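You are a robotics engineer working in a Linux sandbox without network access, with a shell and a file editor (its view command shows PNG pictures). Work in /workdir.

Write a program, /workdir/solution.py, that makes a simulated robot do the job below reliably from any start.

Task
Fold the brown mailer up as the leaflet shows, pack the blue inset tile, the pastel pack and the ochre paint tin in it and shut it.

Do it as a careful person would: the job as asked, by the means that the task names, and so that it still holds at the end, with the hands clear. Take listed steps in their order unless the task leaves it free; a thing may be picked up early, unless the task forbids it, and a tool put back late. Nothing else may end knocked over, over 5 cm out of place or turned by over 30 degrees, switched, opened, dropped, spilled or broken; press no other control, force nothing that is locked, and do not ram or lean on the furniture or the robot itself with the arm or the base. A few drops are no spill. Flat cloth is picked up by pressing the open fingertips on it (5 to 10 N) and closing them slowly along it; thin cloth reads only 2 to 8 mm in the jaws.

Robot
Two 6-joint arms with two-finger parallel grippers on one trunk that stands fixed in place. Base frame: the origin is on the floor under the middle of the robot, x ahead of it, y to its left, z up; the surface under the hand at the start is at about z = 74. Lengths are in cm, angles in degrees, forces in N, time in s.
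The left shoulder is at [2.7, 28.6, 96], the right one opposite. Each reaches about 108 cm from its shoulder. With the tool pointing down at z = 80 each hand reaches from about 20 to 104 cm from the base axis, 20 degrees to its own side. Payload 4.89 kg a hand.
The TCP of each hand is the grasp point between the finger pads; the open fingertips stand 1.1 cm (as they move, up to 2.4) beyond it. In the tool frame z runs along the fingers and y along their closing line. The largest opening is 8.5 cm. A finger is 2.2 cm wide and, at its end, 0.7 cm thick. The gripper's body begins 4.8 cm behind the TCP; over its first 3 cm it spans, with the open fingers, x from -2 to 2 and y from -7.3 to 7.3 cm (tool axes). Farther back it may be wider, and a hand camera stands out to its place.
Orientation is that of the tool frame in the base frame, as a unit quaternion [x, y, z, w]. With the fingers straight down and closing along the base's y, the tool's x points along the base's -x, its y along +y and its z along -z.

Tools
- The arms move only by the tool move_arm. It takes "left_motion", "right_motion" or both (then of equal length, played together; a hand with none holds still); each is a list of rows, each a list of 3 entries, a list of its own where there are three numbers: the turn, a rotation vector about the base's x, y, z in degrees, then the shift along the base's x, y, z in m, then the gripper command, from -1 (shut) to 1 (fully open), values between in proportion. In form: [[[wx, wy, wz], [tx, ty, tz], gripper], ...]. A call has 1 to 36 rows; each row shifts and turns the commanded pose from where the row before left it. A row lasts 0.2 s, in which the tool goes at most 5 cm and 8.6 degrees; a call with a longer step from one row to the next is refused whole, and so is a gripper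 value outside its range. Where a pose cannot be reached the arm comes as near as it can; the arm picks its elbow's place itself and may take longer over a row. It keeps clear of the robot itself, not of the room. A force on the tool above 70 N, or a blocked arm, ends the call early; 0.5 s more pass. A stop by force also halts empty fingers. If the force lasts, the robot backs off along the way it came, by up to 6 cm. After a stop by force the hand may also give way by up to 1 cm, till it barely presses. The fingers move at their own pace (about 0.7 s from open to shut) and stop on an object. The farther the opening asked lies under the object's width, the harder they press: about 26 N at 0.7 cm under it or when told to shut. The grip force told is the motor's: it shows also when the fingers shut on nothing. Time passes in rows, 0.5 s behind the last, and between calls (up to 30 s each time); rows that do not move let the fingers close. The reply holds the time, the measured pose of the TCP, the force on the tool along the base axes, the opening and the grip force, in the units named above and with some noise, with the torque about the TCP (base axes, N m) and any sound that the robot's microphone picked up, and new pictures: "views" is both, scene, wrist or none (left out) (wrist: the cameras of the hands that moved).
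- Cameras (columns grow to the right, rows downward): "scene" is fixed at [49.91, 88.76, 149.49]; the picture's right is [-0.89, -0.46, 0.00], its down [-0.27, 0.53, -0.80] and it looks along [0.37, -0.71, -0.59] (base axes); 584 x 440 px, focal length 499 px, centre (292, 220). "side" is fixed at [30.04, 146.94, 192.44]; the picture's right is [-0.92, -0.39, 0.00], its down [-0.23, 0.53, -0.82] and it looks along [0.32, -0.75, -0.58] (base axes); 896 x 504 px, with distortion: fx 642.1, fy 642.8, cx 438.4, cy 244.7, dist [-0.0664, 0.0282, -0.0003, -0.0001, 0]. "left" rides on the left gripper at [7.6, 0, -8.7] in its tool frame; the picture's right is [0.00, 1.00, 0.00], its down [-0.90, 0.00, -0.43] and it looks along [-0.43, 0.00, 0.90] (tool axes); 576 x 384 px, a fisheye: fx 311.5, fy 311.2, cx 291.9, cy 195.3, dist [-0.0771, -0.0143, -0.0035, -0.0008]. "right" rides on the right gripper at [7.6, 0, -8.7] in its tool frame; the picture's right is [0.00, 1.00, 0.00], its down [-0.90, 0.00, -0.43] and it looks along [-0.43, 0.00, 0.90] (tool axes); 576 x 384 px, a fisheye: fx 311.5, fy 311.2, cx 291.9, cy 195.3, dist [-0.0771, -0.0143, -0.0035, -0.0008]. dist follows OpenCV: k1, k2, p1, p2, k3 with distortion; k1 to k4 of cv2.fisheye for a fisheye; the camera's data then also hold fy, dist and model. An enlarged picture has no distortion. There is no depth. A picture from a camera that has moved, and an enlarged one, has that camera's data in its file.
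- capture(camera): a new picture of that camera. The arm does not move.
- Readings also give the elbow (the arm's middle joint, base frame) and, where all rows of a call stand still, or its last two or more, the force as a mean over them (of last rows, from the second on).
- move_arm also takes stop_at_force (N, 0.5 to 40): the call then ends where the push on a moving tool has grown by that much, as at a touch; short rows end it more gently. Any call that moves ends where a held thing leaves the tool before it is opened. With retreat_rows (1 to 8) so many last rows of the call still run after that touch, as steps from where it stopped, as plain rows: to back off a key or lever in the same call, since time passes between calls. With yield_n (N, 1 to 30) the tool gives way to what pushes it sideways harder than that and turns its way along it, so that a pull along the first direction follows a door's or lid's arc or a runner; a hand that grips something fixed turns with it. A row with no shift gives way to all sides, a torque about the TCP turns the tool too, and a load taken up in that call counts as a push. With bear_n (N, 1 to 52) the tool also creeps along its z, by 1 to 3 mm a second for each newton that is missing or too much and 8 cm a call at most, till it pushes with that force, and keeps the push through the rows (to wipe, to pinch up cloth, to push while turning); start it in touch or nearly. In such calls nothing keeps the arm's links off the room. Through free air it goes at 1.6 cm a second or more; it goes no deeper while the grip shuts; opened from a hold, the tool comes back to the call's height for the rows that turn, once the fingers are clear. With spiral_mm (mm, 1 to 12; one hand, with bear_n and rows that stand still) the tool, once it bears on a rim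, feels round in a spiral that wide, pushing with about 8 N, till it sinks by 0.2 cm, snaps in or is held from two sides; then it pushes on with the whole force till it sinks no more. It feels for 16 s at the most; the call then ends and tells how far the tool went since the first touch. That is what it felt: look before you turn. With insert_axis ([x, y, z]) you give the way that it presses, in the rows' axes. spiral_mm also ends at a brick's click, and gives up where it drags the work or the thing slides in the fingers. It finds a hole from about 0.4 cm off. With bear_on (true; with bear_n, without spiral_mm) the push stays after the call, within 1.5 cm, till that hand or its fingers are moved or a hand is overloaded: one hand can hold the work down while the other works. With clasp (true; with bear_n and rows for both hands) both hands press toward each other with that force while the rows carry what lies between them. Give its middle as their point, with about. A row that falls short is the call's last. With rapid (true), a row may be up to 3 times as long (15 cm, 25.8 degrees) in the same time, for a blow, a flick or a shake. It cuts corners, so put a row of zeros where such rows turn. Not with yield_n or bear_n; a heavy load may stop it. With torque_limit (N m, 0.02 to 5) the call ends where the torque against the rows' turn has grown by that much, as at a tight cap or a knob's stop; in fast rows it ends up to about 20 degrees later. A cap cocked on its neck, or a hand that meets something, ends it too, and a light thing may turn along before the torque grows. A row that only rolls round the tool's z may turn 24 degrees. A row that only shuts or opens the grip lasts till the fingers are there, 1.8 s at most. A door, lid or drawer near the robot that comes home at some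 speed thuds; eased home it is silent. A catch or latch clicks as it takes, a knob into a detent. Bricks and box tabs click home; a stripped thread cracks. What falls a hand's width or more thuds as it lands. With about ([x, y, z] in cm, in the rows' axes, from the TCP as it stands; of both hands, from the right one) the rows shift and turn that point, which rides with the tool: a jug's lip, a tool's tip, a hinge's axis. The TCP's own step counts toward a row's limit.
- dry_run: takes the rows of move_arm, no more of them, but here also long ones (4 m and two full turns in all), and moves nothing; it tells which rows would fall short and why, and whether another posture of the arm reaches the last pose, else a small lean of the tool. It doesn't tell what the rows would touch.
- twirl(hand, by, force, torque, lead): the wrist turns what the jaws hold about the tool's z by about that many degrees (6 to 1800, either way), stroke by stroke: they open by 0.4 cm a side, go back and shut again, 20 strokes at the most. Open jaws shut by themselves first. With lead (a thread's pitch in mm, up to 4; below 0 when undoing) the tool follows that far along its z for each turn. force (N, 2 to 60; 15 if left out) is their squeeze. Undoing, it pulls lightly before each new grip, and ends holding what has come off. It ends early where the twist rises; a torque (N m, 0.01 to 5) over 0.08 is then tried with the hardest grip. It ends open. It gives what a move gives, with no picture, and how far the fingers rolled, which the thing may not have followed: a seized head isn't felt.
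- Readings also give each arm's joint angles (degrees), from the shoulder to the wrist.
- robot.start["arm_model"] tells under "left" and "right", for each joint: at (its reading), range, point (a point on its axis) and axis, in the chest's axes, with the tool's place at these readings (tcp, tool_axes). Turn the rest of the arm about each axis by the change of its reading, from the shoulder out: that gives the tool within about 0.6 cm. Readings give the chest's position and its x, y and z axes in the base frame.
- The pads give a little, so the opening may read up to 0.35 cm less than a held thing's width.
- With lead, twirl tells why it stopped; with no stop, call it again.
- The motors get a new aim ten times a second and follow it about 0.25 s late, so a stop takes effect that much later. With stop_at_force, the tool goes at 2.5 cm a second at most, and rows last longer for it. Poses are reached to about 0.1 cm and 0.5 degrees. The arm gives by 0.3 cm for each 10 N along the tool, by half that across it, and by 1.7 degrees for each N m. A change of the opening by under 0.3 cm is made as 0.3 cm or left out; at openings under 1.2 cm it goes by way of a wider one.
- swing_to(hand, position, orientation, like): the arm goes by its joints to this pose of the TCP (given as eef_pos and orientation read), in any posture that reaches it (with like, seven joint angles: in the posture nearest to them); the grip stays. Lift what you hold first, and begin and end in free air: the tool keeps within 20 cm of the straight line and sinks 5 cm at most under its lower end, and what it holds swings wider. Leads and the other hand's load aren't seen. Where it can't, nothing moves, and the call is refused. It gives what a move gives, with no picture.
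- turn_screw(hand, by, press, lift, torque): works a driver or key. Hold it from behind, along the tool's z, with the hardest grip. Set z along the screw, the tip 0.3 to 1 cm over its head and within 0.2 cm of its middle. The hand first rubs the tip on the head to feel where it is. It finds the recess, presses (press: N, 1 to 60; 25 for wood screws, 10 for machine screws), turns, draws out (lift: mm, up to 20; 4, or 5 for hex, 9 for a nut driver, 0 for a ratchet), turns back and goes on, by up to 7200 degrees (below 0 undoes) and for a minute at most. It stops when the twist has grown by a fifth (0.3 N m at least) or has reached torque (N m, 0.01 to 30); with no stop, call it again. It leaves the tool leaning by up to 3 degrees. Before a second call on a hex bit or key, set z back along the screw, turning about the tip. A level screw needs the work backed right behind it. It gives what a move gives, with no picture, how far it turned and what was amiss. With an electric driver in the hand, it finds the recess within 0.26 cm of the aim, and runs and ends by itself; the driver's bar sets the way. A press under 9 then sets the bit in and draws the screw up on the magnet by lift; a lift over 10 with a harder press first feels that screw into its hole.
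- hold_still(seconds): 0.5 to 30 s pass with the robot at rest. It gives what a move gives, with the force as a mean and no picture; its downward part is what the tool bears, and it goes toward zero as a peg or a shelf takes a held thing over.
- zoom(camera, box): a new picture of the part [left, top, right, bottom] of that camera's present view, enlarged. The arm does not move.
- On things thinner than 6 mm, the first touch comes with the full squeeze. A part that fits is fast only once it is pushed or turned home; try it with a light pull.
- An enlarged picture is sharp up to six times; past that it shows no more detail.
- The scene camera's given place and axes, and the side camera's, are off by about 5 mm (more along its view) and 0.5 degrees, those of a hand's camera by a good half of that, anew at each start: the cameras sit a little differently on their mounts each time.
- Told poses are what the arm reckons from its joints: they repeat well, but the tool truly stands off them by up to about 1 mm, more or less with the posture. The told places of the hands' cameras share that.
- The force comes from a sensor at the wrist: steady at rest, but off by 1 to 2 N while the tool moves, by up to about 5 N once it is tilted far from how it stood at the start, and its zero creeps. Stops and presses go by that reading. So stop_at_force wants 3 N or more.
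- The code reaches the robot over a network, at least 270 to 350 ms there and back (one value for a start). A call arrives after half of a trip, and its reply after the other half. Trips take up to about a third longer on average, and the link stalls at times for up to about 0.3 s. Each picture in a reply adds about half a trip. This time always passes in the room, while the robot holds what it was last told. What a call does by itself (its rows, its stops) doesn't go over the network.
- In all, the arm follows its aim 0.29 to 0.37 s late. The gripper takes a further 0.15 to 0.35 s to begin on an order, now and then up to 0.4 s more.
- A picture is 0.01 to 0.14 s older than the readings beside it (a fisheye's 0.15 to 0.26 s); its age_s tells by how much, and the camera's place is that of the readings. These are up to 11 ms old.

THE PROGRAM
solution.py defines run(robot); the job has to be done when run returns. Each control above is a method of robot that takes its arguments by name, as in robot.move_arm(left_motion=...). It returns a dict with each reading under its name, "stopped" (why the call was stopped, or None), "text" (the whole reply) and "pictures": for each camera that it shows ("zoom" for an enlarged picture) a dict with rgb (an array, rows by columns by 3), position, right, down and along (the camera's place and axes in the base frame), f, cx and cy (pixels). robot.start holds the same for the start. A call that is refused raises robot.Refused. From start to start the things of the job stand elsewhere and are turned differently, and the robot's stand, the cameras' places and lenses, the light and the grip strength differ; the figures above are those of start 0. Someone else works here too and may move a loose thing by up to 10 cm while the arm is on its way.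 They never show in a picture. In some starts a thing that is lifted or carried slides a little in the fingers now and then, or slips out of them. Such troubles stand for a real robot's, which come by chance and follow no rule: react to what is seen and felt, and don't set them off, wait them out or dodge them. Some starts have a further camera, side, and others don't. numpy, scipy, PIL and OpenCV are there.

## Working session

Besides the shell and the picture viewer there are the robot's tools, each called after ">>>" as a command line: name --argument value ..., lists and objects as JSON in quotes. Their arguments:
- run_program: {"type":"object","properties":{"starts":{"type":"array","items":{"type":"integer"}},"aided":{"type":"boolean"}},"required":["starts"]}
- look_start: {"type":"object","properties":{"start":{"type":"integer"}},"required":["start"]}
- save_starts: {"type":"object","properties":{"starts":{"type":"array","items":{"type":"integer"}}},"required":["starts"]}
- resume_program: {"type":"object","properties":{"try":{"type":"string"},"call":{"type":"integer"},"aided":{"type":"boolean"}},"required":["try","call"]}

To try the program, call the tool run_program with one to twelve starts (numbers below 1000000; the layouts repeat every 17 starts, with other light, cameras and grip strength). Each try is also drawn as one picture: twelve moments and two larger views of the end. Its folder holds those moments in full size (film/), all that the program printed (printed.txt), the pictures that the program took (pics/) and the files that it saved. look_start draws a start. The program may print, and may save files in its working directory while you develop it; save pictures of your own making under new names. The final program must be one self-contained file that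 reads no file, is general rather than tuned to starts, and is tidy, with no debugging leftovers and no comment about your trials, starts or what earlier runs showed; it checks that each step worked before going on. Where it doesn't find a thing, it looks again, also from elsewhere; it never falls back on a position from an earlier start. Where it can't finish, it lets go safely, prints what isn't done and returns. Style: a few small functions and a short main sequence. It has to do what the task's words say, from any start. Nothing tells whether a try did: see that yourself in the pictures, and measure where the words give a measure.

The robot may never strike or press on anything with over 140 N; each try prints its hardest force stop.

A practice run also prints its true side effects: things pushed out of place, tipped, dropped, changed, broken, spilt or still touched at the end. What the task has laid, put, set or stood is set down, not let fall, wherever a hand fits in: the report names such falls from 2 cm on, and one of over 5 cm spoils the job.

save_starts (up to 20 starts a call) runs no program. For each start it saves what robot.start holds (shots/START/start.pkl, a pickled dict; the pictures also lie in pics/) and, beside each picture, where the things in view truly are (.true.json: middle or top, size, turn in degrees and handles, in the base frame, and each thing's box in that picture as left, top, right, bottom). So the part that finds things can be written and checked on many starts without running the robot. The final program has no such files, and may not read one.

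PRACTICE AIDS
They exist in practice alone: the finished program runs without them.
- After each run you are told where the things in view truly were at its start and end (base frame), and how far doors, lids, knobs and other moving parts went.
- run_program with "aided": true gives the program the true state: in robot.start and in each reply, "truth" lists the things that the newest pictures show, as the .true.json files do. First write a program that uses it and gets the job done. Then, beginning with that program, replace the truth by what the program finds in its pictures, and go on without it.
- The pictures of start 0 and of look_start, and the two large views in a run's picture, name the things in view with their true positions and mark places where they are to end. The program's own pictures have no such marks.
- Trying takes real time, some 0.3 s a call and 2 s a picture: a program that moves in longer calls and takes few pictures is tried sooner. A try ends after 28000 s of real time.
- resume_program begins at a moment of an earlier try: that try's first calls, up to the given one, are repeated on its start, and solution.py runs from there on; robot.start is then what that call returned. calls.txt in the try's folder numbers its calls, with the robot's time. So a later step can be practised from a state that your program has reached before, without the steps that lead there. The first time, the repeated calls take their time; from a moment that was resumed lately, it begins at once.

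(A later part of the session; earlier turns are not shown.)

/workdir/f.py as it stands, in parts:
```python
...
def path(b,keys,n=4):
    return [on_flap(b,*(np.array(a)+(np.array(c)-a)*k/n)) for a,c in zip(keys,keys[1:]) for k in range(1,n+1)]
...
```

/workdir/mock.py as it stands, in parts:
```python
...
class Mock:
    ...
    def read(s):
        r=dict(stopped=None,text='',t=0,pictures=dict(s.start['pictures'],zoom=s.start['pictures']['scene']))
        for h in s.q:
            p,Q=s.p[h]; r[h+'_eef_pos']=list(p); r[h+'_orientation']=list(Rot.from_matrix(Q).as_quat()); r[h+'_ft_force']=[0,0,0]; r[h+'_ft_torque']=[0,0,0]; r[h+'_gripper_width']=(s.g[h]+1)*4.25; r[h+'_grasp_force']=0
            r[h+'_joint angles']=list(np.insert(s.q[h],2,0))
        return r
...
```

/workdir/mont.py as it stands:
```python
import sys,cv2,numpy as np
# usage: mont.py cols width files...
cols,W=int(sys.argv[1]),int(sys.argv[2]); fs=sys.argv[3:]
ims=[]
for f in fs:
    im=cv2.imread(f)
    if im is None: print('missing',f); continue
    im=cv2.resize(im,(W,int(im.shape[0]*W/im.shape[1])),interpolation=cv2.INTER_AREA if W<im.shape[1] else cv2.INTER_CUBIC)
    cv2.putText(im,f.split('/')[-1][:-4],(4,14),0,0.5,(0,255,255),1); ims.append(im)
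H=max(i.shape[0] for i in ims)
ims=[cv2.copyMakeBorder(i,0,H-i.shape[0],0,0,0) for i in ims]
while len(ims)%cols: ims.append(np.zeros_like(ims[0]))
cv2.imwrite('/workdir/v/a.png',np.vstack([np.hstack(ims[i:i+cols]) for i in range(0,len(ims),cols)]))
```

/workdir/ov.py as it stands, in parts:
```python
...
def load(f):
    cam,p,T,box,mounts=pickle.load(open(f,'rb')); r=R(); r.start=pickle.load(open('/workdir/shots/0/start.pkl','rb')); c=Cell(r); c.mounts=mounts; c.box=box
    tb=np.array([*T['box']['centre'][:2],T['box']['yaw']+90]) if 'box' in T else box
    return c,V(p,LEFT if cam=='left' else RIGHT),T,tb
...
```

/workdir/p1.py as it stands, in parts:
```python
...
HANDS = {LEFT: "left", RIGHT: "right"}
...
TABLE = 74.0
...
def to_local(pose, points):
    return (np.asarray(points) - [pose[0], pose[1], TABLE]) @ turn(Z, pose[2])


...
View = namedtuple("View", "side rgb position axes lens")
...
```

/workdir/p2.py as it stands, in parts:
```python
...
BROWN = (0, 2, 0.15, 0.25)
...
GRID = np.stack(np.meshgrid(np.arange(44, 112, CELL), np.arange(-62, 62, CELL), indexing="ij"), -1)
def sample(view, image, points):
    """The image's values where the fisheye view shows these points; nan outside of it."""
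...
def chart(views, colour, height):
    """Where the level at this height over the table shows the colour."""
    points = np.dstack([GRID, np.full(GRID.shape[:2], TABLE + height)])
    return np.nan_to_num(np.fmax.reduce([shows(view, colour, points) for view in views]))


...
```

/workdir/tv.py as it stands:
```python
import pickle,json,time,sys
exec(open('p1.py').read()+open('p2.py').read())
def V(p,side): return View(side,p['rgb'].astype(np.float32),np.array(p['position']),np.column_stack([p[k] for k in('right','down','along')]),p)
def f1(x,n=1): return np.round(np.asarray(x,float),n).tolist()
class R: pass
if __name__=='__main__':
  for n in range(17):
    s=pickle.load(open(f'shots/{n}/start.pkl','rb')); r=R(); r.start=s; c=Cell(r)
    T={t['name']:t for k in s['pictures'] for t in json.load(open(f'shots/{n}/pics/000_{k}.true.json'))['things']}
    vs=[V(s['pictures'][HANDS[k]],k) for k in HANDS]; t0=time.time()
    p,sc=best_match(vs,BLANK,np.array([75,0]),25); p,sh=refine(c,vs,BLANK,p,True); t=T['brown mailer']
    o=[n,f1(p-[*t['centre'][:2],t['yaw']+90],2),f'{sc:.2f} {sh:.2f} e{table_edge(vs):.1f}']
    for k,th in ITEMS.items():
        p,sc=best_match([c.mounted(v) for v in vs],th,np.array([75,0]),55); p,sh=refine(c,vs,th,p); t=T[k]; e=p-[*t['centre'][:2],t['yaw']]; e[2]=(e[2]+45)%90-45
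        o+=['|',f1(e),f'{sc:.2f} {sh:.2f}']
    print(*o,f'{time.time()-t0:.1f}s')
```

>>> run_program --starts '[1,4,6,7]' --aided true

```text
start 1: the program ran to its end; ended at 751 s after 308 calls; force stops 0; side effects: none; picture: runs/042_start1/film.png
truly, at the start (base frame, cm): brown mailer middle [71.3, -2.1, 74.1], turned -100.0 degrees; blue inset tile middle [80.7, 33.3, 74.8], turned -80.0 degrees; brown mailer inside top [71.7, -2.1, 74.3], turned -100.0 degrees; pastel pack middle [71.0, -30.7, 74.8], turned -12.0 degrees; ochre paint tin middle [91.3, -25.0, 74.8], turned -102.0 degrees; brown mailer left front ear middle [64.1, 12.2, 74.1], turned to -0.0 degrees (shut 90.0, open 0.0); brown mailer left inner wall middle [74.7, 18.1, 74.1], turned to 0.0 degrees (shut 90.0, open 0.0); brown mailer left wall top middle [74.1, 14.7, 74.1], turned to 0.0 degrees (shut 90.0, open 0.0); brown mailer left outer wall middle [73.5, 11.2, 74.1], turned to 0.0 degrees (shut 90.0, open 0.0); brown mailer right inner wall middle [67.8, -22.2, 74.1], turned to 0.0 degrees (shut 90.0, open 0.0); brown mailer front wall middle [61.9, -0.5, 74.1], turned to 0.0 degrees (shut 90.0, open 0.0); brown mailer left back ear middle [82.7, 9.0, 74.1], turned to 0.0 degrees (shut 90.0, open 0.0); brown mailer right wall top middle [68.4, -18.8, 74.1], turned to 0.0 degrees (shut 90.0, open 0.0); brown mailer right outer wall middle [69.0, -15.4, 74.1], turned to 0.0 degrees (shut 90.0, open 0.0); brown mailer right front ear middle [59.8, -13.2, 74.1], turned to -0.0 degrees (shut 90.0, open 0.0); brown mailer right back ear middle [78.4, -16.3, 74.1], turned to 0.0 degrees (shut 90.0, open 0.0)
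truly, at the end (base frame, cm): brown mailer middle [67.8, -4.6, 74.1], turned -90.0 degrees; blue inset tile middle [65.1, -1.7, 75.1], turned -90.0 degrees; brown mailer inside top [68.2, -4.6, 74.3], turned -90.0 degrees; pastel pack middle [68.1, -8.0, 75.1], turned 0.0 degrees; ochre paint tin middle [70.7, -1.5, 75.1], turned -114.0 degrees; brown mailer right wall top middle [67.8, -14.6, 80.4], turned to 91.9 degrees (shut 90.0, open 0.0); brown mailer left wall top middle [67.8, 5.4, 80.5], turned to 89.1 degrees (shut 90.0, open 0.0); brown mailer right outer wall middle [67.8, -14.9, 77.3], turned to 89.6 degrees (shut 90.0, open 0.0); brown mailer right front ear middle [64.2, -14.6, 77.2], turned to 89.6 degrees (shut 90.0, open 0.0); brown mailer left outer wall middle [67.8, 5.8, 77.3], turned to 89.6 degrees (shut 90.0, open 0.0); brown mailer left front ear middle [64.2, 5.4, 77.2], turned to 89.7 degrees (shut 90.0, open 0.0); brown mailer right inner wall middle [67.8, -14.2, 77.3], turned to 87.4 degrees (shut 90.0, open 0.0); brown mailer right lid wing middle [67.8, -13.7, 78.0], turned to 92.8 degrees (shut 90.0, open 0.0); brown mailer left inner wall middle [67.8, 5.1, 77.4], turned to 90.2 degrees (shut 90.0, open 0.0); brown mailer left lid wing middle [67.8, 4.5, 78.0], turned to 94.3 degrees (shut 90.0, open 0.0); brown mailer right back ear middle [71.3, -14.6, 77.1], turned to 89.6 degrees (shut 90.0, open 0.0)
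truly, parts that move: brown mailer left front ear turns from 90 (shut) to 0 (open) degrees: -0 at the start, -6.6 to 162.2 on the way, 89.7 at the end; brown mailer left inner wall turns from 90 (shut) to 0 (open) degrees: 0 at the start, 0 to 109.3 on the way, 90.2 at the end; brown mailer left wall top turns from 90 (shut) to 0 (open) degrees: 0 at the start, -0.2 to 99.3 on the way, 89.1 at the end; brown mailer left outer wall turns from 90 (shut) to 0 (open) degrees: 0 at the start, 0 to 90.4 on the way, 89.6 at the end; brown mailer right inner wall turns from 90 (shut) to 0 (open) degrees: 0 at the start, 0 to 109.3 on the way, 87.4 at the end; brown mailer front wall turns from 90 (shut) to 0 (open) degrees: 0 at the start, 0 to 138 on the way, 89.4 at the end; brown mailer left back ear turns from 90 (shut) to 0 (open) degrees: 0 at the start, -26.5 to 146.9 on the way, 89.6 at the end; brown mailer right wall top turns from 90 (shut) to 0 (open) degrees: 0 at the start, -0.1 to 99.4 on the way, 91.9 at the end

start 4: the program ran to its end; ended at 753 s after 329 calls; force stops 0; side effects: none; picture: runs/042_start4/film.png
truly, at the start (base frame, cm): brown mailer middle [72.4, -5.1, 74.1], turned -118.0 degrees; blue inset tile middle [69.0, 34.3, 74.8], turned -54.0 degrees; brown mailer inside top [72.8, -5.3, 74.3], turned -118.0 degrees; pastel pack middle [74.9, -29.6, 74.8], turned 2.0 degrees; ochre paint tin middle [78.8, -36.8, 74.8], turned -93.0 degrees; brown mailer right inner wall middle [62.8, -23.1, 74.1], turned to 0.0 degrees (shut 90.0, open 0.0); brown mailer left front ear middle [70.2, 10.7, 74.1], turned to -0.0 degrees (shut 90.0, open 0.0); brown mailer right wall top middle [64.4, -20.1, 74.1], turned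 to 0.0 degrees (shut 90.0, open 0.0); brown mailer right outer wall middle [66.0, -17.0, 74.1], turned to 0.0 degrees (shut 90.0, open 0.0); brown mailer right front ear middle [58.0, -12.0, 74.1], turned to -0.0 degrees (shut 90.0, open 0.0); brown mailer front wall middle [64.0, -0.6, 74.1], turned to 0.0 degrees (shut 90.0, open 0.0); brown mailer left outer wall middle [78.8, 6.8, 74.1], turned to 0.0 degrees (shut 90.0, open 0.0); brown mailer left wall top middle [80.5, 9.9, 74.1], turned to 0.0 degrees (shut 90.0, open 0.0); brown mailer right back ear middle [74.6, -20.9, 74.1], turned to 0.0 degrees (shut 90.0, open 0.0); brown mailer left inner wall middle [82.1, 12.9, 74.1], turned to 0.0 degrees (shut 90.0, open 0.0); brown mailer right lid wing middle [83.8, -24.3, 74.1], turned to 0.0 degrees (shut 90.0, open 0.0)
truly, at the end (base frame, cm): brown mailer middle [67.7, -4.4, 74.1], turned -90.0 degrees; blue inset tile middle [65.1, -1.4, 75.1], turned 0.0 degrees; brown mailer inside top [68.1, -4.4, 74.3], turned -90.0 degrees; pastel pack middle [67.9, -7.7, 75.1], turned 0.0 degrees; ochre paint tin middle [70.6, -1.4, 75.1], turned -111.0 degrees; brown mailer right wall top middle [67.6, -14.4, 80.5], turned to 89.4 degrees (shut 90.0, open 0.0); brown mailer left wall top middle [67.7, 5.6, 80.5], turned to 85.6 degrees (shut 90.0, open 0.0); brown mailer right outer wall middle [67.6, -14.8, 77.3], turned to 89.6 degrees (shut 90.0, open 0.0); brown mailer right front ear middle [64.1, -14.4, 77.2], turned to 89.6 degrees (shut 90.0, open 0.0); brown mailer left outer wall middle [67.7, 5.9, 77.3], turned to 89.6 degrees (shut 90.0, open 0.0); brown mailer right inner wall middle [67.6, -14.1, 77.4], turned to 90.0 degrees (shut 90.0, open 0.0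); brown mailer left front ear middle [64.2, 5.6, 77.2], turned to 89.6 degrees (shut 90.0, open 0.0); brown mailer right lid wing middle [67.6, -13.4, 78.0], turned to 94.4 degrees (shut 90.0, open 0.0); brown mailer left inner wall middle [67.7, 5.2, 77.4], turned to 93.7 degrees (shut 90.0, open 0.0); brown mailer right back ear middle [71.1, -14.4, 77.1], turned to 89.6 degrees (shut 90.0, open 0.0); brown mailer left lid wing middle [67.7, 4.6, 78.0], turned to 94.2 degrees (shut 90.0, open 0.0)
truly, parts that move: brown mailer right inner wall turns from 90 (shut) to 0 (open) degrees: 0 at the start, 0 to 109.3 on the way, 90 at the end; brown mailer left front ear turns from 90 (shut) to 0 (open) degrees: -0 at the start, -8.7 to 161.4 on the way, 89.6 at the end; brown mailer right wall top turns from 90 (shut) to 0 (open) degrees: 0 at the start, -0.2 to 99.4 on the way, 89.4 at the end; brown mailer right outer wall turns from 90 (shut) to 0 (open) degrees: 0 at the start, 0 to 90.4 on the way, 89.6 at the end; brown mailer right front ear turns from 90 (shut) to 0 (open) degrees: -0 at the start, -8.7 to 156.3 on the way, 89.6 at the end; brown mailer front wall turns from 90 (shut) to 0 (open) degrees: 0 at the start, 0 to 139 on the way, 89.4 at the end; brown mailer left outer wall turns from 90 (shut) to 0 (open) degrees: 0 at the start, 0 to 90.4 on the way, 89.6 at the end; brown mailer left wall top turns from 90 (shut) to 0 (open) degrees: 0 at the start, -0.2 to 99.4 on the way, 85.6 at the end

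start 6: the program ran to its end; ended at 384 s after 162 calls; force stops 0; side effects: none; picture: runs/042_start6/film.png
truly, at the start (base frame, cm): brown mailer middle [73.9, -6.4, 74.1], turned -73.0 degrees; blue inset tile middle [79.6, 33.5, 74.8], turned -57.0 degrees; brown mailer inside top [74.2, -6.3, 74.3], turned -73.0 degrees; pastel pack middle [73.5, -34.8, 74.8], turned -33.0 degrees; ochre paint tin middle [95.6, -20.9, 74.8], turned -108.0 degrees; brown mailer left inner wall middle [68.1, 13.1, 74.1], turned to 0.0 degrees (shut 90.0, open 0.0); brown mailer left wall top middle [69.0, 9.8, 74.1], turned to 0.0 degrees (shut 90.0, open 0.0); brown mailer left outer wall middle [70.0, 6.5, 74.1], turned to 0.0 degrees (shut 90.0, open 0.0); brown mailer left front ear middle [61.2, 3.2, 74.1], turned to -0.0 degrees (shut 90.0, open 0.0); brown mailer left back ear middle [79.2, 8.6, 74.1], turned to 0.0 degrees (shut 90.0, open 0.0); brown mailer right front ear middle [68.5, -21.4, 74.1], turned to -0.0 degrees (shut 90.0, open 0.0); brown mailer left lid wing middle [88.9, 10.1, 74.1], turned to 0.0 degrees (shut 90.0, open 0.0); brown mailer front wall middle [64.7, -9.2, 74.1], turned to 0.0 degrees (shut 90.0, open 0.0); brown mailer back wall middle [83.0, -3.7, 74.1], turned to -0.0 degrees (shut 90.0, open 0.0); brown mailer right wall top middle [78.7, -22.7, 74.1], turned to 0.0 degrees (shut 90.0, open 0.0); brown mailer right inner wall middle [79.7, -26.0, 74.1], turned to 0.0 degrees (shut 90.0, open 0.0)
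truly, at the end (base frame, cm): brown mailer middle [67.9, -4.3, 74.1], turned -88.0 degrees; blue inset tile middle [79.6, 33.5, 74.8], turned -57.0 degrees; brown mailer inside top [68.3, -4.3, 74.3], turned -88.0 degrees; pastel pack middle [72.7, -47.4, 74.8], turned -33.0 degrees; ochre paint tin middle [83.7, -42.8, 74.8], turned -108.0 degrees; brown mailer tuck flap middle [76.6, -4.0, 95.6], turned to -0.0 degrees (shut 90.0, open 0.0); brown mailer left lid wing middle [75.0, 7.5, 86.8], turned to 8.1 degrees (shut 90.0, open 0.0); brown mailer lid middle [75.6, -4.1, 86.6], turned to -0.3 degrees (shut 90.0, open 0.0); brown mailer right lid wing middle [75.9, -15.6, 86.8], turned to 1.2 degrees (shut 90.0, open 0.0); brown mailer right front ear middle [64.1, -14.2, 77.6], turned to 93.3 degrees (shut 90.0, open 0.0); brown mailer front wall middle [61.0, -4.5, 77.2], turned to 81.0 degrees (shut 90.0, open 0.0); brown mailer left inner wall middle [67.5, 7.3, 81.0], turned to 67.1 degrees (shut 90.0, open 0.0); brown mailer right back ear middle [72.0, -14.4, 77.5], turned to 85.7 degrees (shut 90.0, open 0.0); brown mailer back wall middle [74.6, -4.1, 77.3], turned to 84.0 degrees (shut 90.0, open 0.0); brown mailer left wall top middle [67.4, 10.1, 79.4], turned to 37.1 degrees (shut 90.0, open 0.0); brown mailer left front ear middle [63.5, 5.6, 77.6], turned to 89.5 degrees (shut 90.0, open 0.0)
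truly, parts that move: brown mailer left inner wall turns from 90 (shut) to 0 (open) degrees: 0 at the start, 0 to 116.2 on the way, 67.1 at the end; brown mailer left wall top turns from 90 (shut) to 0 (open) degrees: 0 at the start, -0.2 to 71.3 on the way, 37.1 at the end; brown mailer left outer wall turns from 90 (shut) to 0 (open) degrees: 0 at the start, 0 to 90.5 on the way, 50.5 at the end; brown mailer left front ear turns from 90 (shut) to 0 (open) degrees: -0 at the start, -6.3 to 155.9 on the way, 89.5 at the end; brown mailer left back ear turns from 90 (shut) to 0 (open) degrees: 0 at the start, -28 to 151.6 on the way, 88.2 at the end; brown mailer right front ear turns from 90 (shut) to 0 (open) degrees: -0 at the start, -6.3 to 158.9 on the way, 93.3 at the end; brown mailer left lid wing turns from 90 (shut) to 0 (open) degrees: 0 at the start, 0 to 8.1 on the way, 8.1 at the end; brown mailer front wall turns from 90 (shut) to 0 (open) degrees: 0 at the start, 0 to 137.9 on the way, 81 at the end
Stopped, because the left wall's tabs did not click. Not done: fold the mailer up, pack the items, shut the mailer.

start 7: the program ran to its end; ended at 60 s after 35 calls; force stops 0; side effects: none; picture: runs/042_start7/film.png
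truly, at the start (base frame, cm): brown mailer middle [73.2, -5.9, 74.1], turned -109.0 degrees; blue inset tile middle [75.3, 31.8, 74.8], turned -60.0 degrees; brown mailer inside top [73.5, -6.0, 74.3], turned -109.0 degrees; pastel pack middle [74.8, -36.9, 74.8], turned -2.0 degrees; ochre paint tin middle [94.2, -31.0, 74.8], turned -105.0 degrees; brown mailer right inner wall middle [66.4, -25.2, 74.1], turned to 0.0 degrees (shut 90.0, open 0.0); brown mailer right wall top middle [67.6, -21.9, 74.1], turned to 0.0 degrees (shut 90.0, open 0.0); brown mailer right outer wall middle [68.7, -18.6, 74.1], turned to 0.0 degrees (shut 90.0, open 0.0); brown mailer right back ear middle [77.8, -21.1, 74.1], turned to 0.0 degrees (shut 90.0, open 0.0); brown mailer right front ear middle [60.0, -14.9, 74.1], turned to -0.0 degrees (shut 90.0, open 0.0); brown mailer right lid wing middle [87.4, -23.1, 74.1], turned to 0.0 degrees (shut 90.0, open 0.0); brown mailer left front ear middle [68.5, 9.3, 74.1], turned to -0.0 degrees (shut 90.0, open 0.0); brown mailer back wall middle [82.2, -9.1, 74.1], turned to -0.0 degrees (shut 90.0, open 0.0); brown mailer front wall middle [64.2, -2.8, 74.1], turned to 0.0 degrees (shut 90.0, open 0.0); brown mailer lid middle [91.1, -12.1, 74.1], turned to -0.0 degrees (shut 90.0, open 0.0); brown mailer left wall top middle [78.8, 10.1, 74.1], turned to 0.0 degrees (shut 90.0, open 0.0)
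truly, at the end (base frame, cm): brown mailer middle [73.2, -5.9, 74.2], turned -109.0 degrees; blue inset tile middle [75.3, 31.8, 74.8], turned -60.0 degrees; brown mailer inside top [73.5, -6.0, 74.3], turned -109.0 degrees; pastel pack middle [81.2, 17.5, 75.1], turned -3.0 degrees; ochre paint tin middle [74.3, -47.6, 74.8], turned -105.0 degrees; brown mailer left inner wall middle [79.9, 13.4, 74.2], turned to -0.0 degrees (shut 90.0, open 0.0); brown mailer left wall top middle [78.8, 10.1, 74.2], turned to -0.0 degrees (shut 90.0, open 0.0); brown mailer left outer wall middle [77.6, 6.8, 74.2], turned to 0.0 degrees (shut 90.0, open 0.0); brown mailer left front ear middle [68.5, 9.4, 74.2], turned to -0.0 degrees (shut 90.0, open 0.0); brown mailer left back ear middle [86.3, 3.1, 74.2], turned to -0.0 degrees (shut 90.0, open 0.0); brown mailer left lid wing middle [95.0, -1.3, 74.1], turned to 0.0 degrees (shut 90.0, open 0.0); brown mailer front wall middle [64.2, -2.8, 74.2], turned to 0.0 degrees (shut 90.0, open 0.0); brown mailer back wall middle [82.2, -9.1, 74.2], turned to -0.0 degrees (shut 90.0, open 0.0); brown mailer lid middle [91.1, -12.1, 74.1], turned to 0.0 degrees (shut 90.0, open 0.0); brown mailer tuck flap middle [99.6, -15.1, 74.1], turned to -0.0 degrees (shut 90.0, open 0.0); brown mailer right outer wall middle [68.7, -18.6, 74.2], turned to 0.0 degrees (shut 90.0, open 0.0)
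truly, parts that move: brown mailer right inner wall turns from 90 (shut) to 0 (open) degrees: 0 at the start, 0 to 0 on the way, 0 at the end; brown mailer right wall top turns from 90 (shut) to 0 (open) degrees: 0 at the start, 0 to 0 on the way, 0 at the end; brown mailer right outer wall turns from 90 (shut) to 0 (open) degrees: 0 at the start, 0 to 0 on the way, 0 at the end; brown mailer right back ear turns from 90 (shut) to 0 (open) degrees: 0 at the start, 0 to 0 on the way, 0 at the end; brown mailer right front ear turns from 90 (shut) to 0 (open) degrees: -0 at the start, -0 to -0 on the way, -0 at the end; brown mailer right lid wing turns from 90 (shut) to 0 (open) degrees: 0 at the start, 0 to 0 on the way, 0 at the end; brown mailer left front ear turns from 90 (shut) to 0 (open) degrees: -0 at the start, -0 to -0 on the way, -0 at the end; brown mailer back wall turns from 90 (shut) to 0 (open) degrees: -0 at the start, -0 to -0 on the way, -0 at the end
Stopped, because row 1 steps farther than a row can; nothing moved. Not done: fold the mailer up, pack the items, shut the mailer.
```

```bash
cd /workdir; python3 sm.py 042; cat runs/042_start7/log.txt; echo; tail -22 runs/042_start6/log.txt; python3 mont.py 3 580 runs/042_start6/*right_back*.png runs/042_start6/*raise_side*.png runs/042_start6/*roll_side*.png runs/042_start7/0[0-2]*.png
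```

```text
start1 park park dd f1.5 f7.1 B=91 f7.4 f1.3 eBR=88 f1.0 eFR=93 f0.9 eBL=86 f0.6 eFL=95 B=91 tinin[3 3.2 1.1] tilein[-2.6 2.9 1.1] packin[0.4 -3.4 1.1] wL=56 wL^159 w^-0.11 wL=95 wR=56 wR^156 w^0.09 wR=93 err[-0 -0 -0.1] TF^115 TF=68 LID=42 LID=90 TF=89 t750.5
start4 park park dddd f1.8 f8.2 B=91 f8.4 f1.7 eBR=88 f1.2 eFR=92 f1.1 eBL=85 f1.0 eFL=95 B=92 tinin[2.9 3 1.1] tilein[-2.6 3 1.1] packin[0.2 -3.4 1.1] wL=57 wL^159 w^-0.11 wL=94 wR=56 wR^159 w^-0.07 wR=94 err[-0.2 -0 0.3] TF^116 TF=68 LID=42 LID=90 TF=89 t753.4
      !18 stopped in row 9 (right hand): the held thing left the tool; the commanded pose is now the measu
      FAIL set_downR returned False
      20 set_downR pack[71.8 -38.3]e[-3.3 -8.7]
start6 park park ddd f1.9 f8.1 B=92 f8.0 f0.9 eBR=86 f1.8 eFR=94 f0.7 eBL=88 f0.8 eFL=92 B=92 t384.0
      FAIL roll_sideL the left wall's tabs did not click
start7 park t59.5
      !29 right hand out of reach, approached as far as the arm can: row 31 (row 31: joint 3 at its end (1
      29 place_blank pack[81.1 17.4]e[6.2 54.3]
      !32 right hand out of reach, approached as far as the arm can: row 3 (row 3: the arm would meet the 
11 survey  err[-0 0 0.3] tin[94.2 -31]e[-0.2 0.1] pack[74.8 -36.9]e[-0.1 0.1] tile[75.3 31.8]e[-0.1 -0.1]
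22 set_downR  err[-0 0 0.3] tin[74.3 -47.6]e[-0.1 0]
    !29 right hand out of reach, approached as far as the arm can: row 31 (row 31: joint 3 at its end (1 is at the sho
29 place_blank  err[-0 0 0.3] pack[81.1 17.4]e[6.2 54.3]
    !30 stopped in row 7 (right hand): the force on the tool changed by as much as was asked; the commanded pose now l
    !32 right hand out of reach, approached as far as the arm can: row 3 (row 3: the arm would meet the other arm; sho
box [73.2 -5.9 -19.3] mounts [0.53 0.16 -0.01 0.1 -0.08 -0.15] [-0.15 -0.11 -0.3 0.26 0.11 0.13] t 59.5

39 drag  err[-2.4 1.7 -6.7]
42 look_again  err[-0.1 0.1 -0.1]
48 drag  err[-2.5 1.5 -6.1]
51 look_again  err[-0.1 0.1 0.3]
57 drag  err[-1.1 0.7 -2.7]
60 look_again  err[-0.2 0.1 -0.4]
60 place_blank  err[-0.2 0.1 -0.4]
73 raise_lid_part felt1.9 B=20 err[-0.1 -0 0.6]
81 fold_back_wall felt8.1 B=92 LID=2 eBR=-28 wR=2 err[-0.1 -0 0.6]
90 fold_front_wall felt8.0 B=90 F=80 eBL=-28 err[0.1 -0 0.6]
99 fold_earR felt0.9 B=86 eBR=86 err[0.1 -0 0.6]
107 fold_earR felt1.8 F=75 eFR=94 err[0.1 -0 0.6]
112 hold_front_wall  F=90 err[-0.2 -0.1 -0.4]
121 fold_earL felt0.7 B=81 eBL=88 err[-0.2 -0.1 -0.4]
129 fold_earL felt0.8 eFL=92 err[-0.2 -0.1 -0.4]
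134 right_back_wall  B=92 err[-0.2 -0.1 -0.4]
136 follow_boxL  err[-0.2 -0 -0.6]
144 raise_sideL  B=80 LID=-1 eBL=98 iL=20 oL=90 tL=71 wL=8 err[-0.2 -0.1 -0.6]
    !146 stopped in row 9 (left hand): the held thing left the tool; the commanded pose is now the measured one
FAIL roll_sideL the left wall's tabs did not click
159 roll_sideL  B=83 eBL=88 eFL=90 iL=67 oL=51 tL=37 err[-0 0.1 -0.6] tilt1
box [67.8 -4.3 1.6] mounts [0.22 -0.07 -0.41 0.05 -0.17 -0.13] [0.04 -0.14 0.18 0.04 -0.21 -0.08] t 384.0
```

View /workdir/v/a.png

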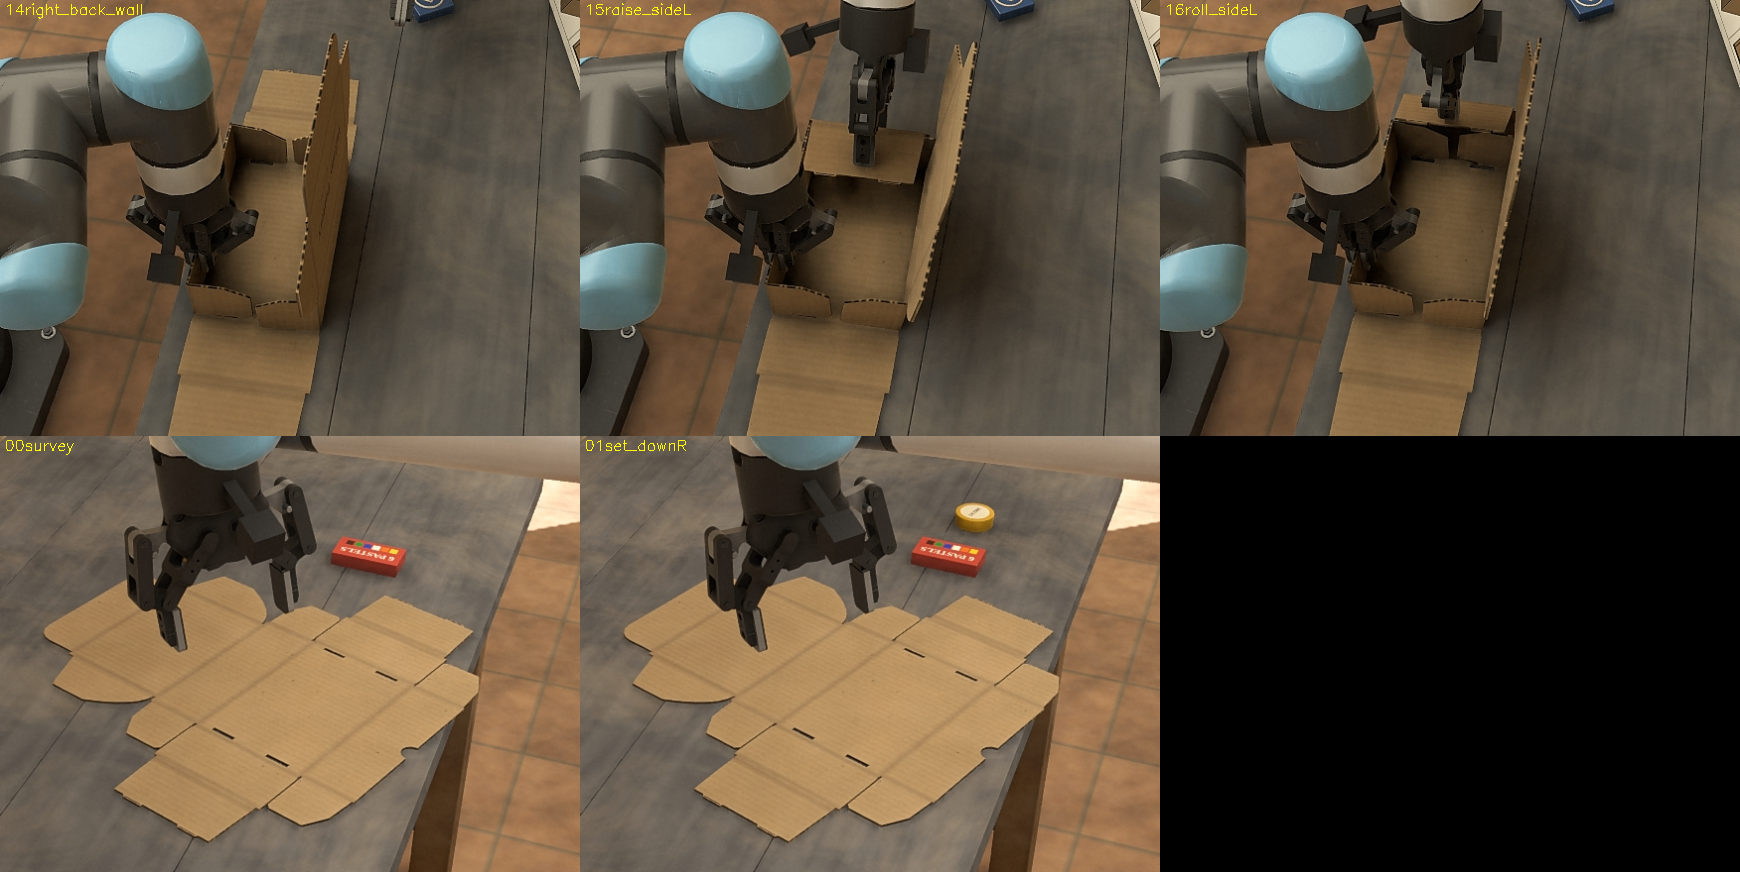

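```bash
cd /workdir; cat ov.py; cat > /tmp/k.py <<'EOF'
import sys,glob,pickle; sys.path.insert(0,'/workdir')
exec(''.join(open(f'/workdir/p{i}.py').read() for i in(1,2,3,4)))
out=[]
for run_ in sys.argv[1:]:
    vs=[]
    for f in sorted(glob.glob(f'/workdir/runs/{run_}/view*.pkl'))[:6]:
        h,p,T,box,m=pickle.load(open(f,'rb'))
        vs.append(View(1 if h=='left' else -1,p['rgb'].astype(np.float32),np.array(p['position']),np.column_stack([p[n] for n in('right','down','along')]),p))
    pts=np.dstack([GRID,np.full(GRID.shape[:2],TABLE)])
    rgb=np.dstack([np.nan_to_num(np.nanmedian([sample(v,v.rgb[...,c].copy(),pts) for v in vs],axis=0)) for c in(2,1,0)])
    ch=chart(vs,BROWN,0); bare=cv2.dilate(ch,np.ones((25,25)))<0.7
    out.append(np.hstack([rgb,np.dstack([ch*255,ch*255,bare*255])])[::-1,::-1])
cv2.imwrite('/workdir/v/a.png',cv2.resize(np.vstack(out).astype(np.uint8),None,fx=2,fy=2))
EOF
python3 -W ignore /tmp/k.py 042_start7 042_start6 042_start4
```

```text
from tv import *
from PIL import Image
import glob
def pix(view,points):
    x,y,z=np.moveaxis((points-view.position)@view.axes,-1,0); l=view.lens; r=np.hypot(x,y)+1e-9; a=np.arctan2(r,z); s=a*np.polyval([*l['dist'][::-1],1],a**2)/r
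    return np.stack([l['f']*s*x+l['cx'],l['fy']*s*y+l['cy']],-1)
def load(f):
    cam,p,T,box,mounts=pickle.load(open(f,'rb')); r=R(); r.start=pickle.load(open('/workdir/shots/0/start.pkl','rb')); c=Cell(r); c.mounts=mounts; c.box=box
    tb=np.array([*T['box']['centre'][:2],T['box']['yaw']+90]) if 'box' in T else box
    return c,V(p,LEFT if cam=='left' else RIGHT),T,tb
def draw(c,v,thing,pose,reach=.4,txt=''):
    v=c.mounted(v); im=v.rgb.astype(np.uint8).copy()
    if thing:
        P,N,g=edges(v,thing,pose,reach)
        for q,e in zip(pix(v,P),g): cv2.circle(im,(int(q[0]),int(q[1])),0,(255,0,255) if np.isnan(e) else (0,255,0) if abs(e)<.2 else (255,255,0),-1)
    cv2.putText(im,txt,(5,15),0,.5,(0,255,255)); return im
def sheet(ims,cols=3):
    ims=ims+[ims[0]*0]*(-len(ims)%cols); Image.fromarray(np.vstack([np.hstack(ims[i:i+cols]) for i in range(0,len(ims),cols)])).save('/workdir/v/a.png')
```

View /workdir/v/a.png

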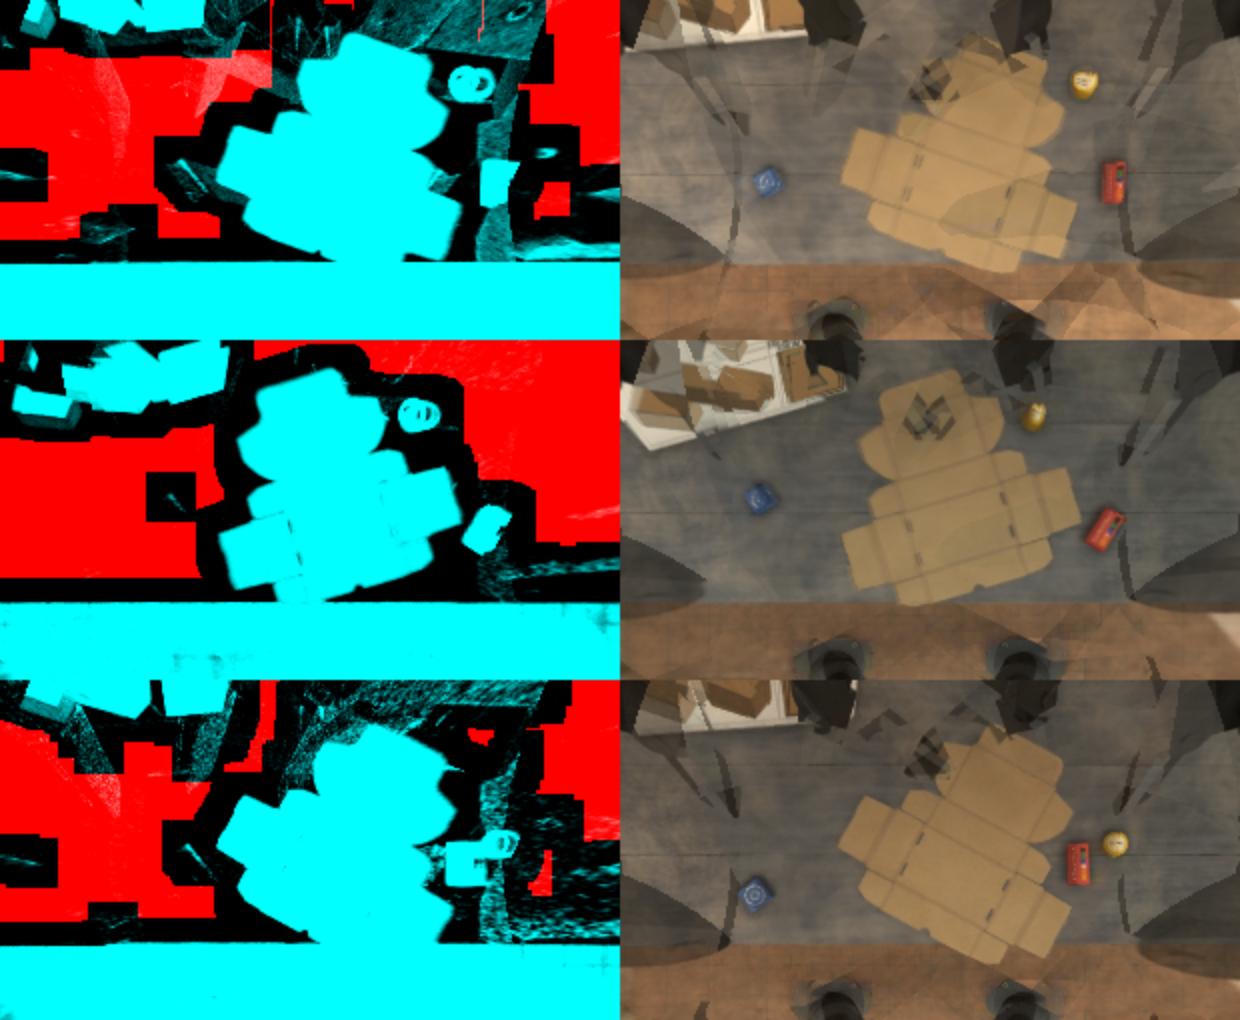

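```bash
cd /workdir && cat tv.py; ls shots | tr '\n' ' '
```

```text
import pickle,json,time,sys
exec(open('p1.py').read()+open('p2.py').read())
def V(p,side): return View(side,p['rgb'].astype(np.float32),np.array(p['position']),np.column_stack([p[k] for k in('right','down','along')]),p)
def f1(x,n=1): return np.round(np.asarray(x,float),n).tolist()
class R: pass
if __name__=='__main__':
  for n in range(17):
    s=pickle.load(open(f'shots/{n}/start.pkl','rb')); r=R(); r.start=s; c=Cell(r)
    T={t['name']:t for k in s['pictures'] for t in json.load(open(f'shots/{n}/pics/000_{k}.true.json'))['things']}
    vs=[V(s['pictures'][HANDS[k]],k) for k in HANDS]; t0=time.time()
    p,sc=best_match(vs,BLANK,np.array([75,0]),25); p,sh=refine(c,vs,BLANK,p,True); t=T['brown mailer']
    o=[n,f1(p-[*t['centre'][:2],t['yaw']+90],2),f'{sc:.2f} {sh:.2f} e{table_edge(vs):.1f}']
    for k,th in ITEMS.items():
        p,sc=best_match([c.mounted(v) for v in vs],th,np.array([75,0]),55); p,sh=refine(c,vs,th,p); t=T[k]; e=p-[*t['centre'][:2],t['yaw']]; e[2]=(e[2]+45)%90-45
        o+=['|',f1(e),f'{sc:.2f} {sh:.2f}']
    print(*o,f'{time.time()-t0:.1f}s')
0 1 10 11 12 13 14 15 16 2 3 4 5 6 7 8 9 
```

>>> save_starts --starts '[1001,1002,1003,1004,1005,1006,1007,1008,1009,1010,1011,1012,1013,1014,1015,1016,1017,1018,1019,1020]'

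```text
shots/1001: start.pkl, pics/000_scene.true.json, pics/000_right.true.json, pics/000_left.true.json, pics/000_side.true.json
shots/1002: start.pkl, pics/000_scene.true.json, pics/000_right.true.json, pics/000_left.true.json, pics/000_side.true.json
shots/1003: start.pkl, pics/000_scene.true.json, pics/000_right.true.json, pics/000_left.true.json, pics/000_side.true.json
shots/1004: start.pkl, pics/000_scene.true.json, pics/000_right.true.json, pics/000_left.true.json, pics/000_side.true.json
shots/1005: start.pkl, pics/000_scene.true.json, pics/000_right.true.json, pics/000_left.true.json, pics/000_side.true.json
shots/1006: start.pkl, pics/000_scene.true.json, pics/000_right.true.json, pics/000_left.true.json, pics/000_side.true.json
shots/1007: start.pkl, pics/000_scene.true.json, pics/000_right.true.json, pics/000_left.true.json, pics/000_side.true.json
shots/1008: start.pkl, pics/000_scene.true.json, pics/000_right.true.json, pics/000_left.true.json, pics/000_side.true.json
shots/1009: start.pkl, pics/000_scene.true.json, pics/000_right.true.json, pics/000_left.true.json, pics/000_side.true.json
shots/1010: start.pkl, pics/000_scene.true.json, pics/000_right.true.json, pics/000_left.true.json, pics/000_side.true.json
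shots/1011: start.pkl, pics/000_scene.true.json, pics/000_right.true.json, pics/000_left.true.json, pics/000_side.true.json
shots/1012: start.pkl, pics/000_scene.true.json, pics/000_right.true.json, pics/000_left.true.json, pics/000_side.true.json
shots/1013: start.pkl, pics/000_scene.true.json, pics/000_right.true.json, pics/000_left.true.json, pics/000_side.true.json
shots/1014: start.pkl, pics/000_scene.true.json, pics/000_right.true.json, pics/000_left.true.json, pics/000_side.true.json
shots/1015: start.pkl, pics/000_scene.true.json, pics/000_right.true.json, pics/000_left.true.json, pics/000_side.true.json
shots/1016: start.pkl, pics/000_scene.true.json, pics/000_right.true.json, pics/000_left.true.json, pics/000_side.true.json
shots/1017: start.pkl, pics/000_scene.true.json, pics/000_right.true.json, pics/000_left.true.json, pics/000_side.true.json
shots/1018: start.pkl, pics/000_scene.true.json, pics/000_right.true.json, pics/000_left.true.json, pics/000_side.true.json
shots/1019: start.pkl, pics/000_scene.true.json, pics/000_right.true.json, pics/000_left.true.json, pics/000_side.true.json
shots/1020: start.pkl, pics/000_scene.true.json, pics/000_right.true.json, pics/000_left.true.json, pics/000_side.true.json
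```

```bash
cd /workdir && cat > /tmp/k.py <<'EOF'
import sys,glob,pickle; sys.path.insert(0,'/workdir')
from tv import *
ims=[]
for n in list(range(17))+list(range(1001,1021)):
    s=pickle.load(open(f'shots/{n}/start.pkl','rb'))
    T={t['name']:t for k in s['pictures'] for t in json.load(open(f'shots/{n}/pics/000_{k}.true.json'))['things']}
    t=T['brown mailer']; box=np.array([*t['centre'][:2],t['yaw']+90]); o=[n]
    for k in HANDS:
        v=V(s['pictures'][HANDS[k]],k); pts=np.dstack([GRID,np.full(GRID.shape[:2],TABLE)])
        c=np.dstack([sample(v,v.rgb[...,i].copy(),pts) for i in range(3)]); L=to_local(box,pts); ok=~np.isnan(c[...,0])
        tab=ok&(GRID[...,0]>61)&(GRID[...,0]<92)&(abs(L[...,1])>25)&(abs(GRID[...,1])<55); card=ok&(abs(L[...,0])<6)&(abs(L[...,1])<22); fl=ok&(GRID[...,0]<57)
        r=(c[...,0]-c[...,2])/(c[...,0]+c[...,2]+20)
        o+=[f"| {np.median(c[tab],axis=0).round().astype(int)} tab {np.median(r[tab]):.2f}/{np.percentile(r[tab],90):.2f} card {np.percentile(r[card],10):.2f}/{np.median(r[card]):.2f} fl {np.median(r[fl]):.2f}"]
    print(*o)
    if n>1000: ims.append(cv2.resize(s['pictures']['right']['rgb'],(288,192)))
cv2.imwrite('v/a.png',np.vstack([np.hstack(ims[i:i+5]) for i in range(0,20,5)])[...,::-1])
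EOF
python3 -W ignore /tmp/k.py
```

```text
0 | [132 124 116] tab 0.06/0.13 card 0.24/0.25 fl 0.27 | [106  94  84] tab 0.11/0.17 card 0.29/0.30 fl 0.31
1 | [105  94  83] tab 0.11/0.16 card 0.29/0.30 fl 0.31 | [105  97  88] tab 0.08/0.11 card 0.27/0.28 fl 0.29
2 | [118 109  97] tab 0.09/0.15 card 0.27/0.28 fl 0.29 | [95 90 84] tab 0.05/0.08 card 0.24/0.25 fl 0.26
3 | [91 82 71] tab 0.11/0.17 card 0.28/0.30 fl 0.31 | [86 80 71] tab 0.09/0.11 card 0.28/0.29 fl 0.29
4 | [90 81 71] tab 0.11/0.16 card 0.27/0.30 fl 0.31 | [95 91 83] tab 0.07/0.13 card 0.23/0.26 fl 0.27
5 | [117 108 101] tab 0.07/0.09 card 0.25/0.26 fl 0.27 | [99 93 89] tab 0.05/0.08 card 0.24/0.25 fl 0.26
6 | [104  99  90] tab 0.06/0.09 card 0.25/0.26 fl 0.27 | [94 92 85] tab 0.04/0.07 card 0.24/0.25 fl 0.25
7 | [112 100  88] tab 0.11/0.17 card 0.24/0.29 fl 0.31 | [98 90 80] tab 0.09/0.13 card 0.27/0.28 fl 0.30
8 | [85 85 82] tab 0.02/0.05 card 0.19/0.22 fl 0.23 | [86 82 77] tab 0.05/0.07 card 0.25/0.26 fl 0.26
9 | [113 109 102] tab 0.05/0.10 card 0.23/0.24 fl 0.25 | [118 106  92] tab 0.11/0.18 card 0.25/0.30 fl 0.31
10 | [103  93  82] tab 0.10/0.16 card 0.28/0.29 fl 0.30 | [95 91 85] tab 0.05/0.07 card 0.24/0.25 fl 0.26
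11 | [110 104  95] tab 0.06/0.10 card 0.25/0.26 fl 0.27 | [84 84 77] tab 0.04/0.07 card 0.23/0.24 fl 0.25
12 | [101  95  86] tab 0.08/0.15 card 0.26/0.27 fl 0.28 | [81 74 66] tab 0.09/0.12 card 0.28/0.29 fl 0.30
13 | [122 108  94] tab 0.12/0.19 card 0.29/0.30 fl 0.32 | [103  92  83] tab 0.10/0.17 card 0.17/0.28 fl 0.30
14 | [103  96  84] tab 0.09/0.15 card 0.27/0.28 fl 0.30 | [102  93  81] tab 0.10/0.12 card 0.29/0.30 fl 0.31
15 | [106 103  92] tab 0.06/0.09 card 0.25/0.26 fl 0.27 | [102  96  85] tab 0.08/0.13 card 0.27/0.28 fl 0.29
16 | [96 89 80] tab 0.08/0.11 card 0.25/0.27 fl 0.29 | [94 92 85] tab 0.05/0.07 card 0.11/0.24 fl 0.26
1001 | [121 105  89] tab 0.14/0.21 card 0.32/0.33 fl 0.34 | [94 86 76] tab 0.10/0.12 card 0.28/0.29 fl 0.30
1002 | [91 84 74] tab 0.09/0.11 card 0.28/0.29 fl 0.30 | [92 87 77] tab 0.08/0.10 card 0.27/0.28 fl 0.29
1003 | [107  96  86] tab 0.10/0.13 card 0.28/0.29 fl 0.30 | [113  98  85] tab 0.13/0.19 card 0.31/0.32 fl 0.33
1004 | [105  91  78] tab 0.13/0.20 card 0.30/0.32 fl 0.33 | [83 72 64] tab 0.11/0.14 card 0.30/0.31 fl 0.32
1005 | [97 89 80] tab 0.09/0.11 card 0.27/0.28 fl 0.29 | [93 85 74] tab 0.10/0.16 card 0.28/0.29 fl 0.30
1006 | [97 88 77] tab 0.11/0.18 card 0.28/0.30 fl 0.31 | [90 82 73] tab 0.10/0.13 card 0.26/0.29 fl 0.30
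1007 | [96 89 81] tab 0.08/0.13 card 0.26/0.27 fl 0.29 | [100  95  87] tab 0.06/0.09 card 0.25/0.26 fl 0.27
1008 | [102  98  91] tab 0.06/0.12 card 0.16/0.25 fl 0.26 | [100  95  88] tab 0.06/0.10 card 0.13/0.25 fl 0.27
1009 | [126 121 113] tab 0.05/0.08 card 0.23/0.24 fl 0.26 | [105  96  88] tab 0.08/0.10 card 0.27/0.28 fl 0.29
1010 | [126 114 102] tab 0.10/0.16 card 0.24/0.28 fl 0.30 | [100  92  81] tab 0.09/0.12 card 0.28/0.29 fl 0.30
1011 | [115 104  95] tab 0.09/0.13 card 0.25/0.28 fl 0.29 | [80 72 66] tab 0.08/0.12 card 0.27/0.28 fl 0.29
1012 | [110 101  90] tab 0.10/0.16 card 0.26/0.28 fl 0.30 | [104 100  89] tab 0.07/0.13 card 0.26/0.27 fl 0.28
1013 | [93 85 75] tab 0.10/0.15 card 0.28/0.29 fl 0.30 | [89 84 76] tab 0.07/0.10 card 0.26/0.27 fl 0.28
1014 | [112 105  95] tab 0.07/0.11 card 0.25/0.26 fl 0.28 | [106 100  91] tab 0.07/0.10 card 0.26/0.27 fl 0.28
1015 | [123 114  99] tab 0.10/0.12 card 0.28/0.29 fl 0.30 | [113 105  94] tab 0.09/0.13 card 0.27/0.28 fl 0.29
1016 | [114 105  94] tab 0.09/0.13 card 0.27/0.28 fl 0.29 | [111 106  98] tab 0.05/0.08 card 0.24/0.25 fl 0.26
1017 | [107  94  82] tab 0.12/0.20 card 0.25/0.30 fl 0.32 | [103  94  83] tab 0.10/0.12 card 0.28/0.29 fl 0.30
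1018 | [106 100  89] tab 0.08/0.14 card 0.26/0.27 fl 0.28 | [110 107  98] tab 0.06/0.09 card 0.24/0.25 fl 0.26
1019 | [93 88 81] tab 0.06/0.08 card 0.25/0.26 fl 0.27 | [65 61 56] tab 0.07/0.10 card 0.22/0.27 fl 0.28
1020 | [113 100  87] tab 0.12/0.16 card 0.30/0.31 fl 0.32 | [97 88 79] tab 0.09/0.14 card 0.28/0.29 fl 0.30
```

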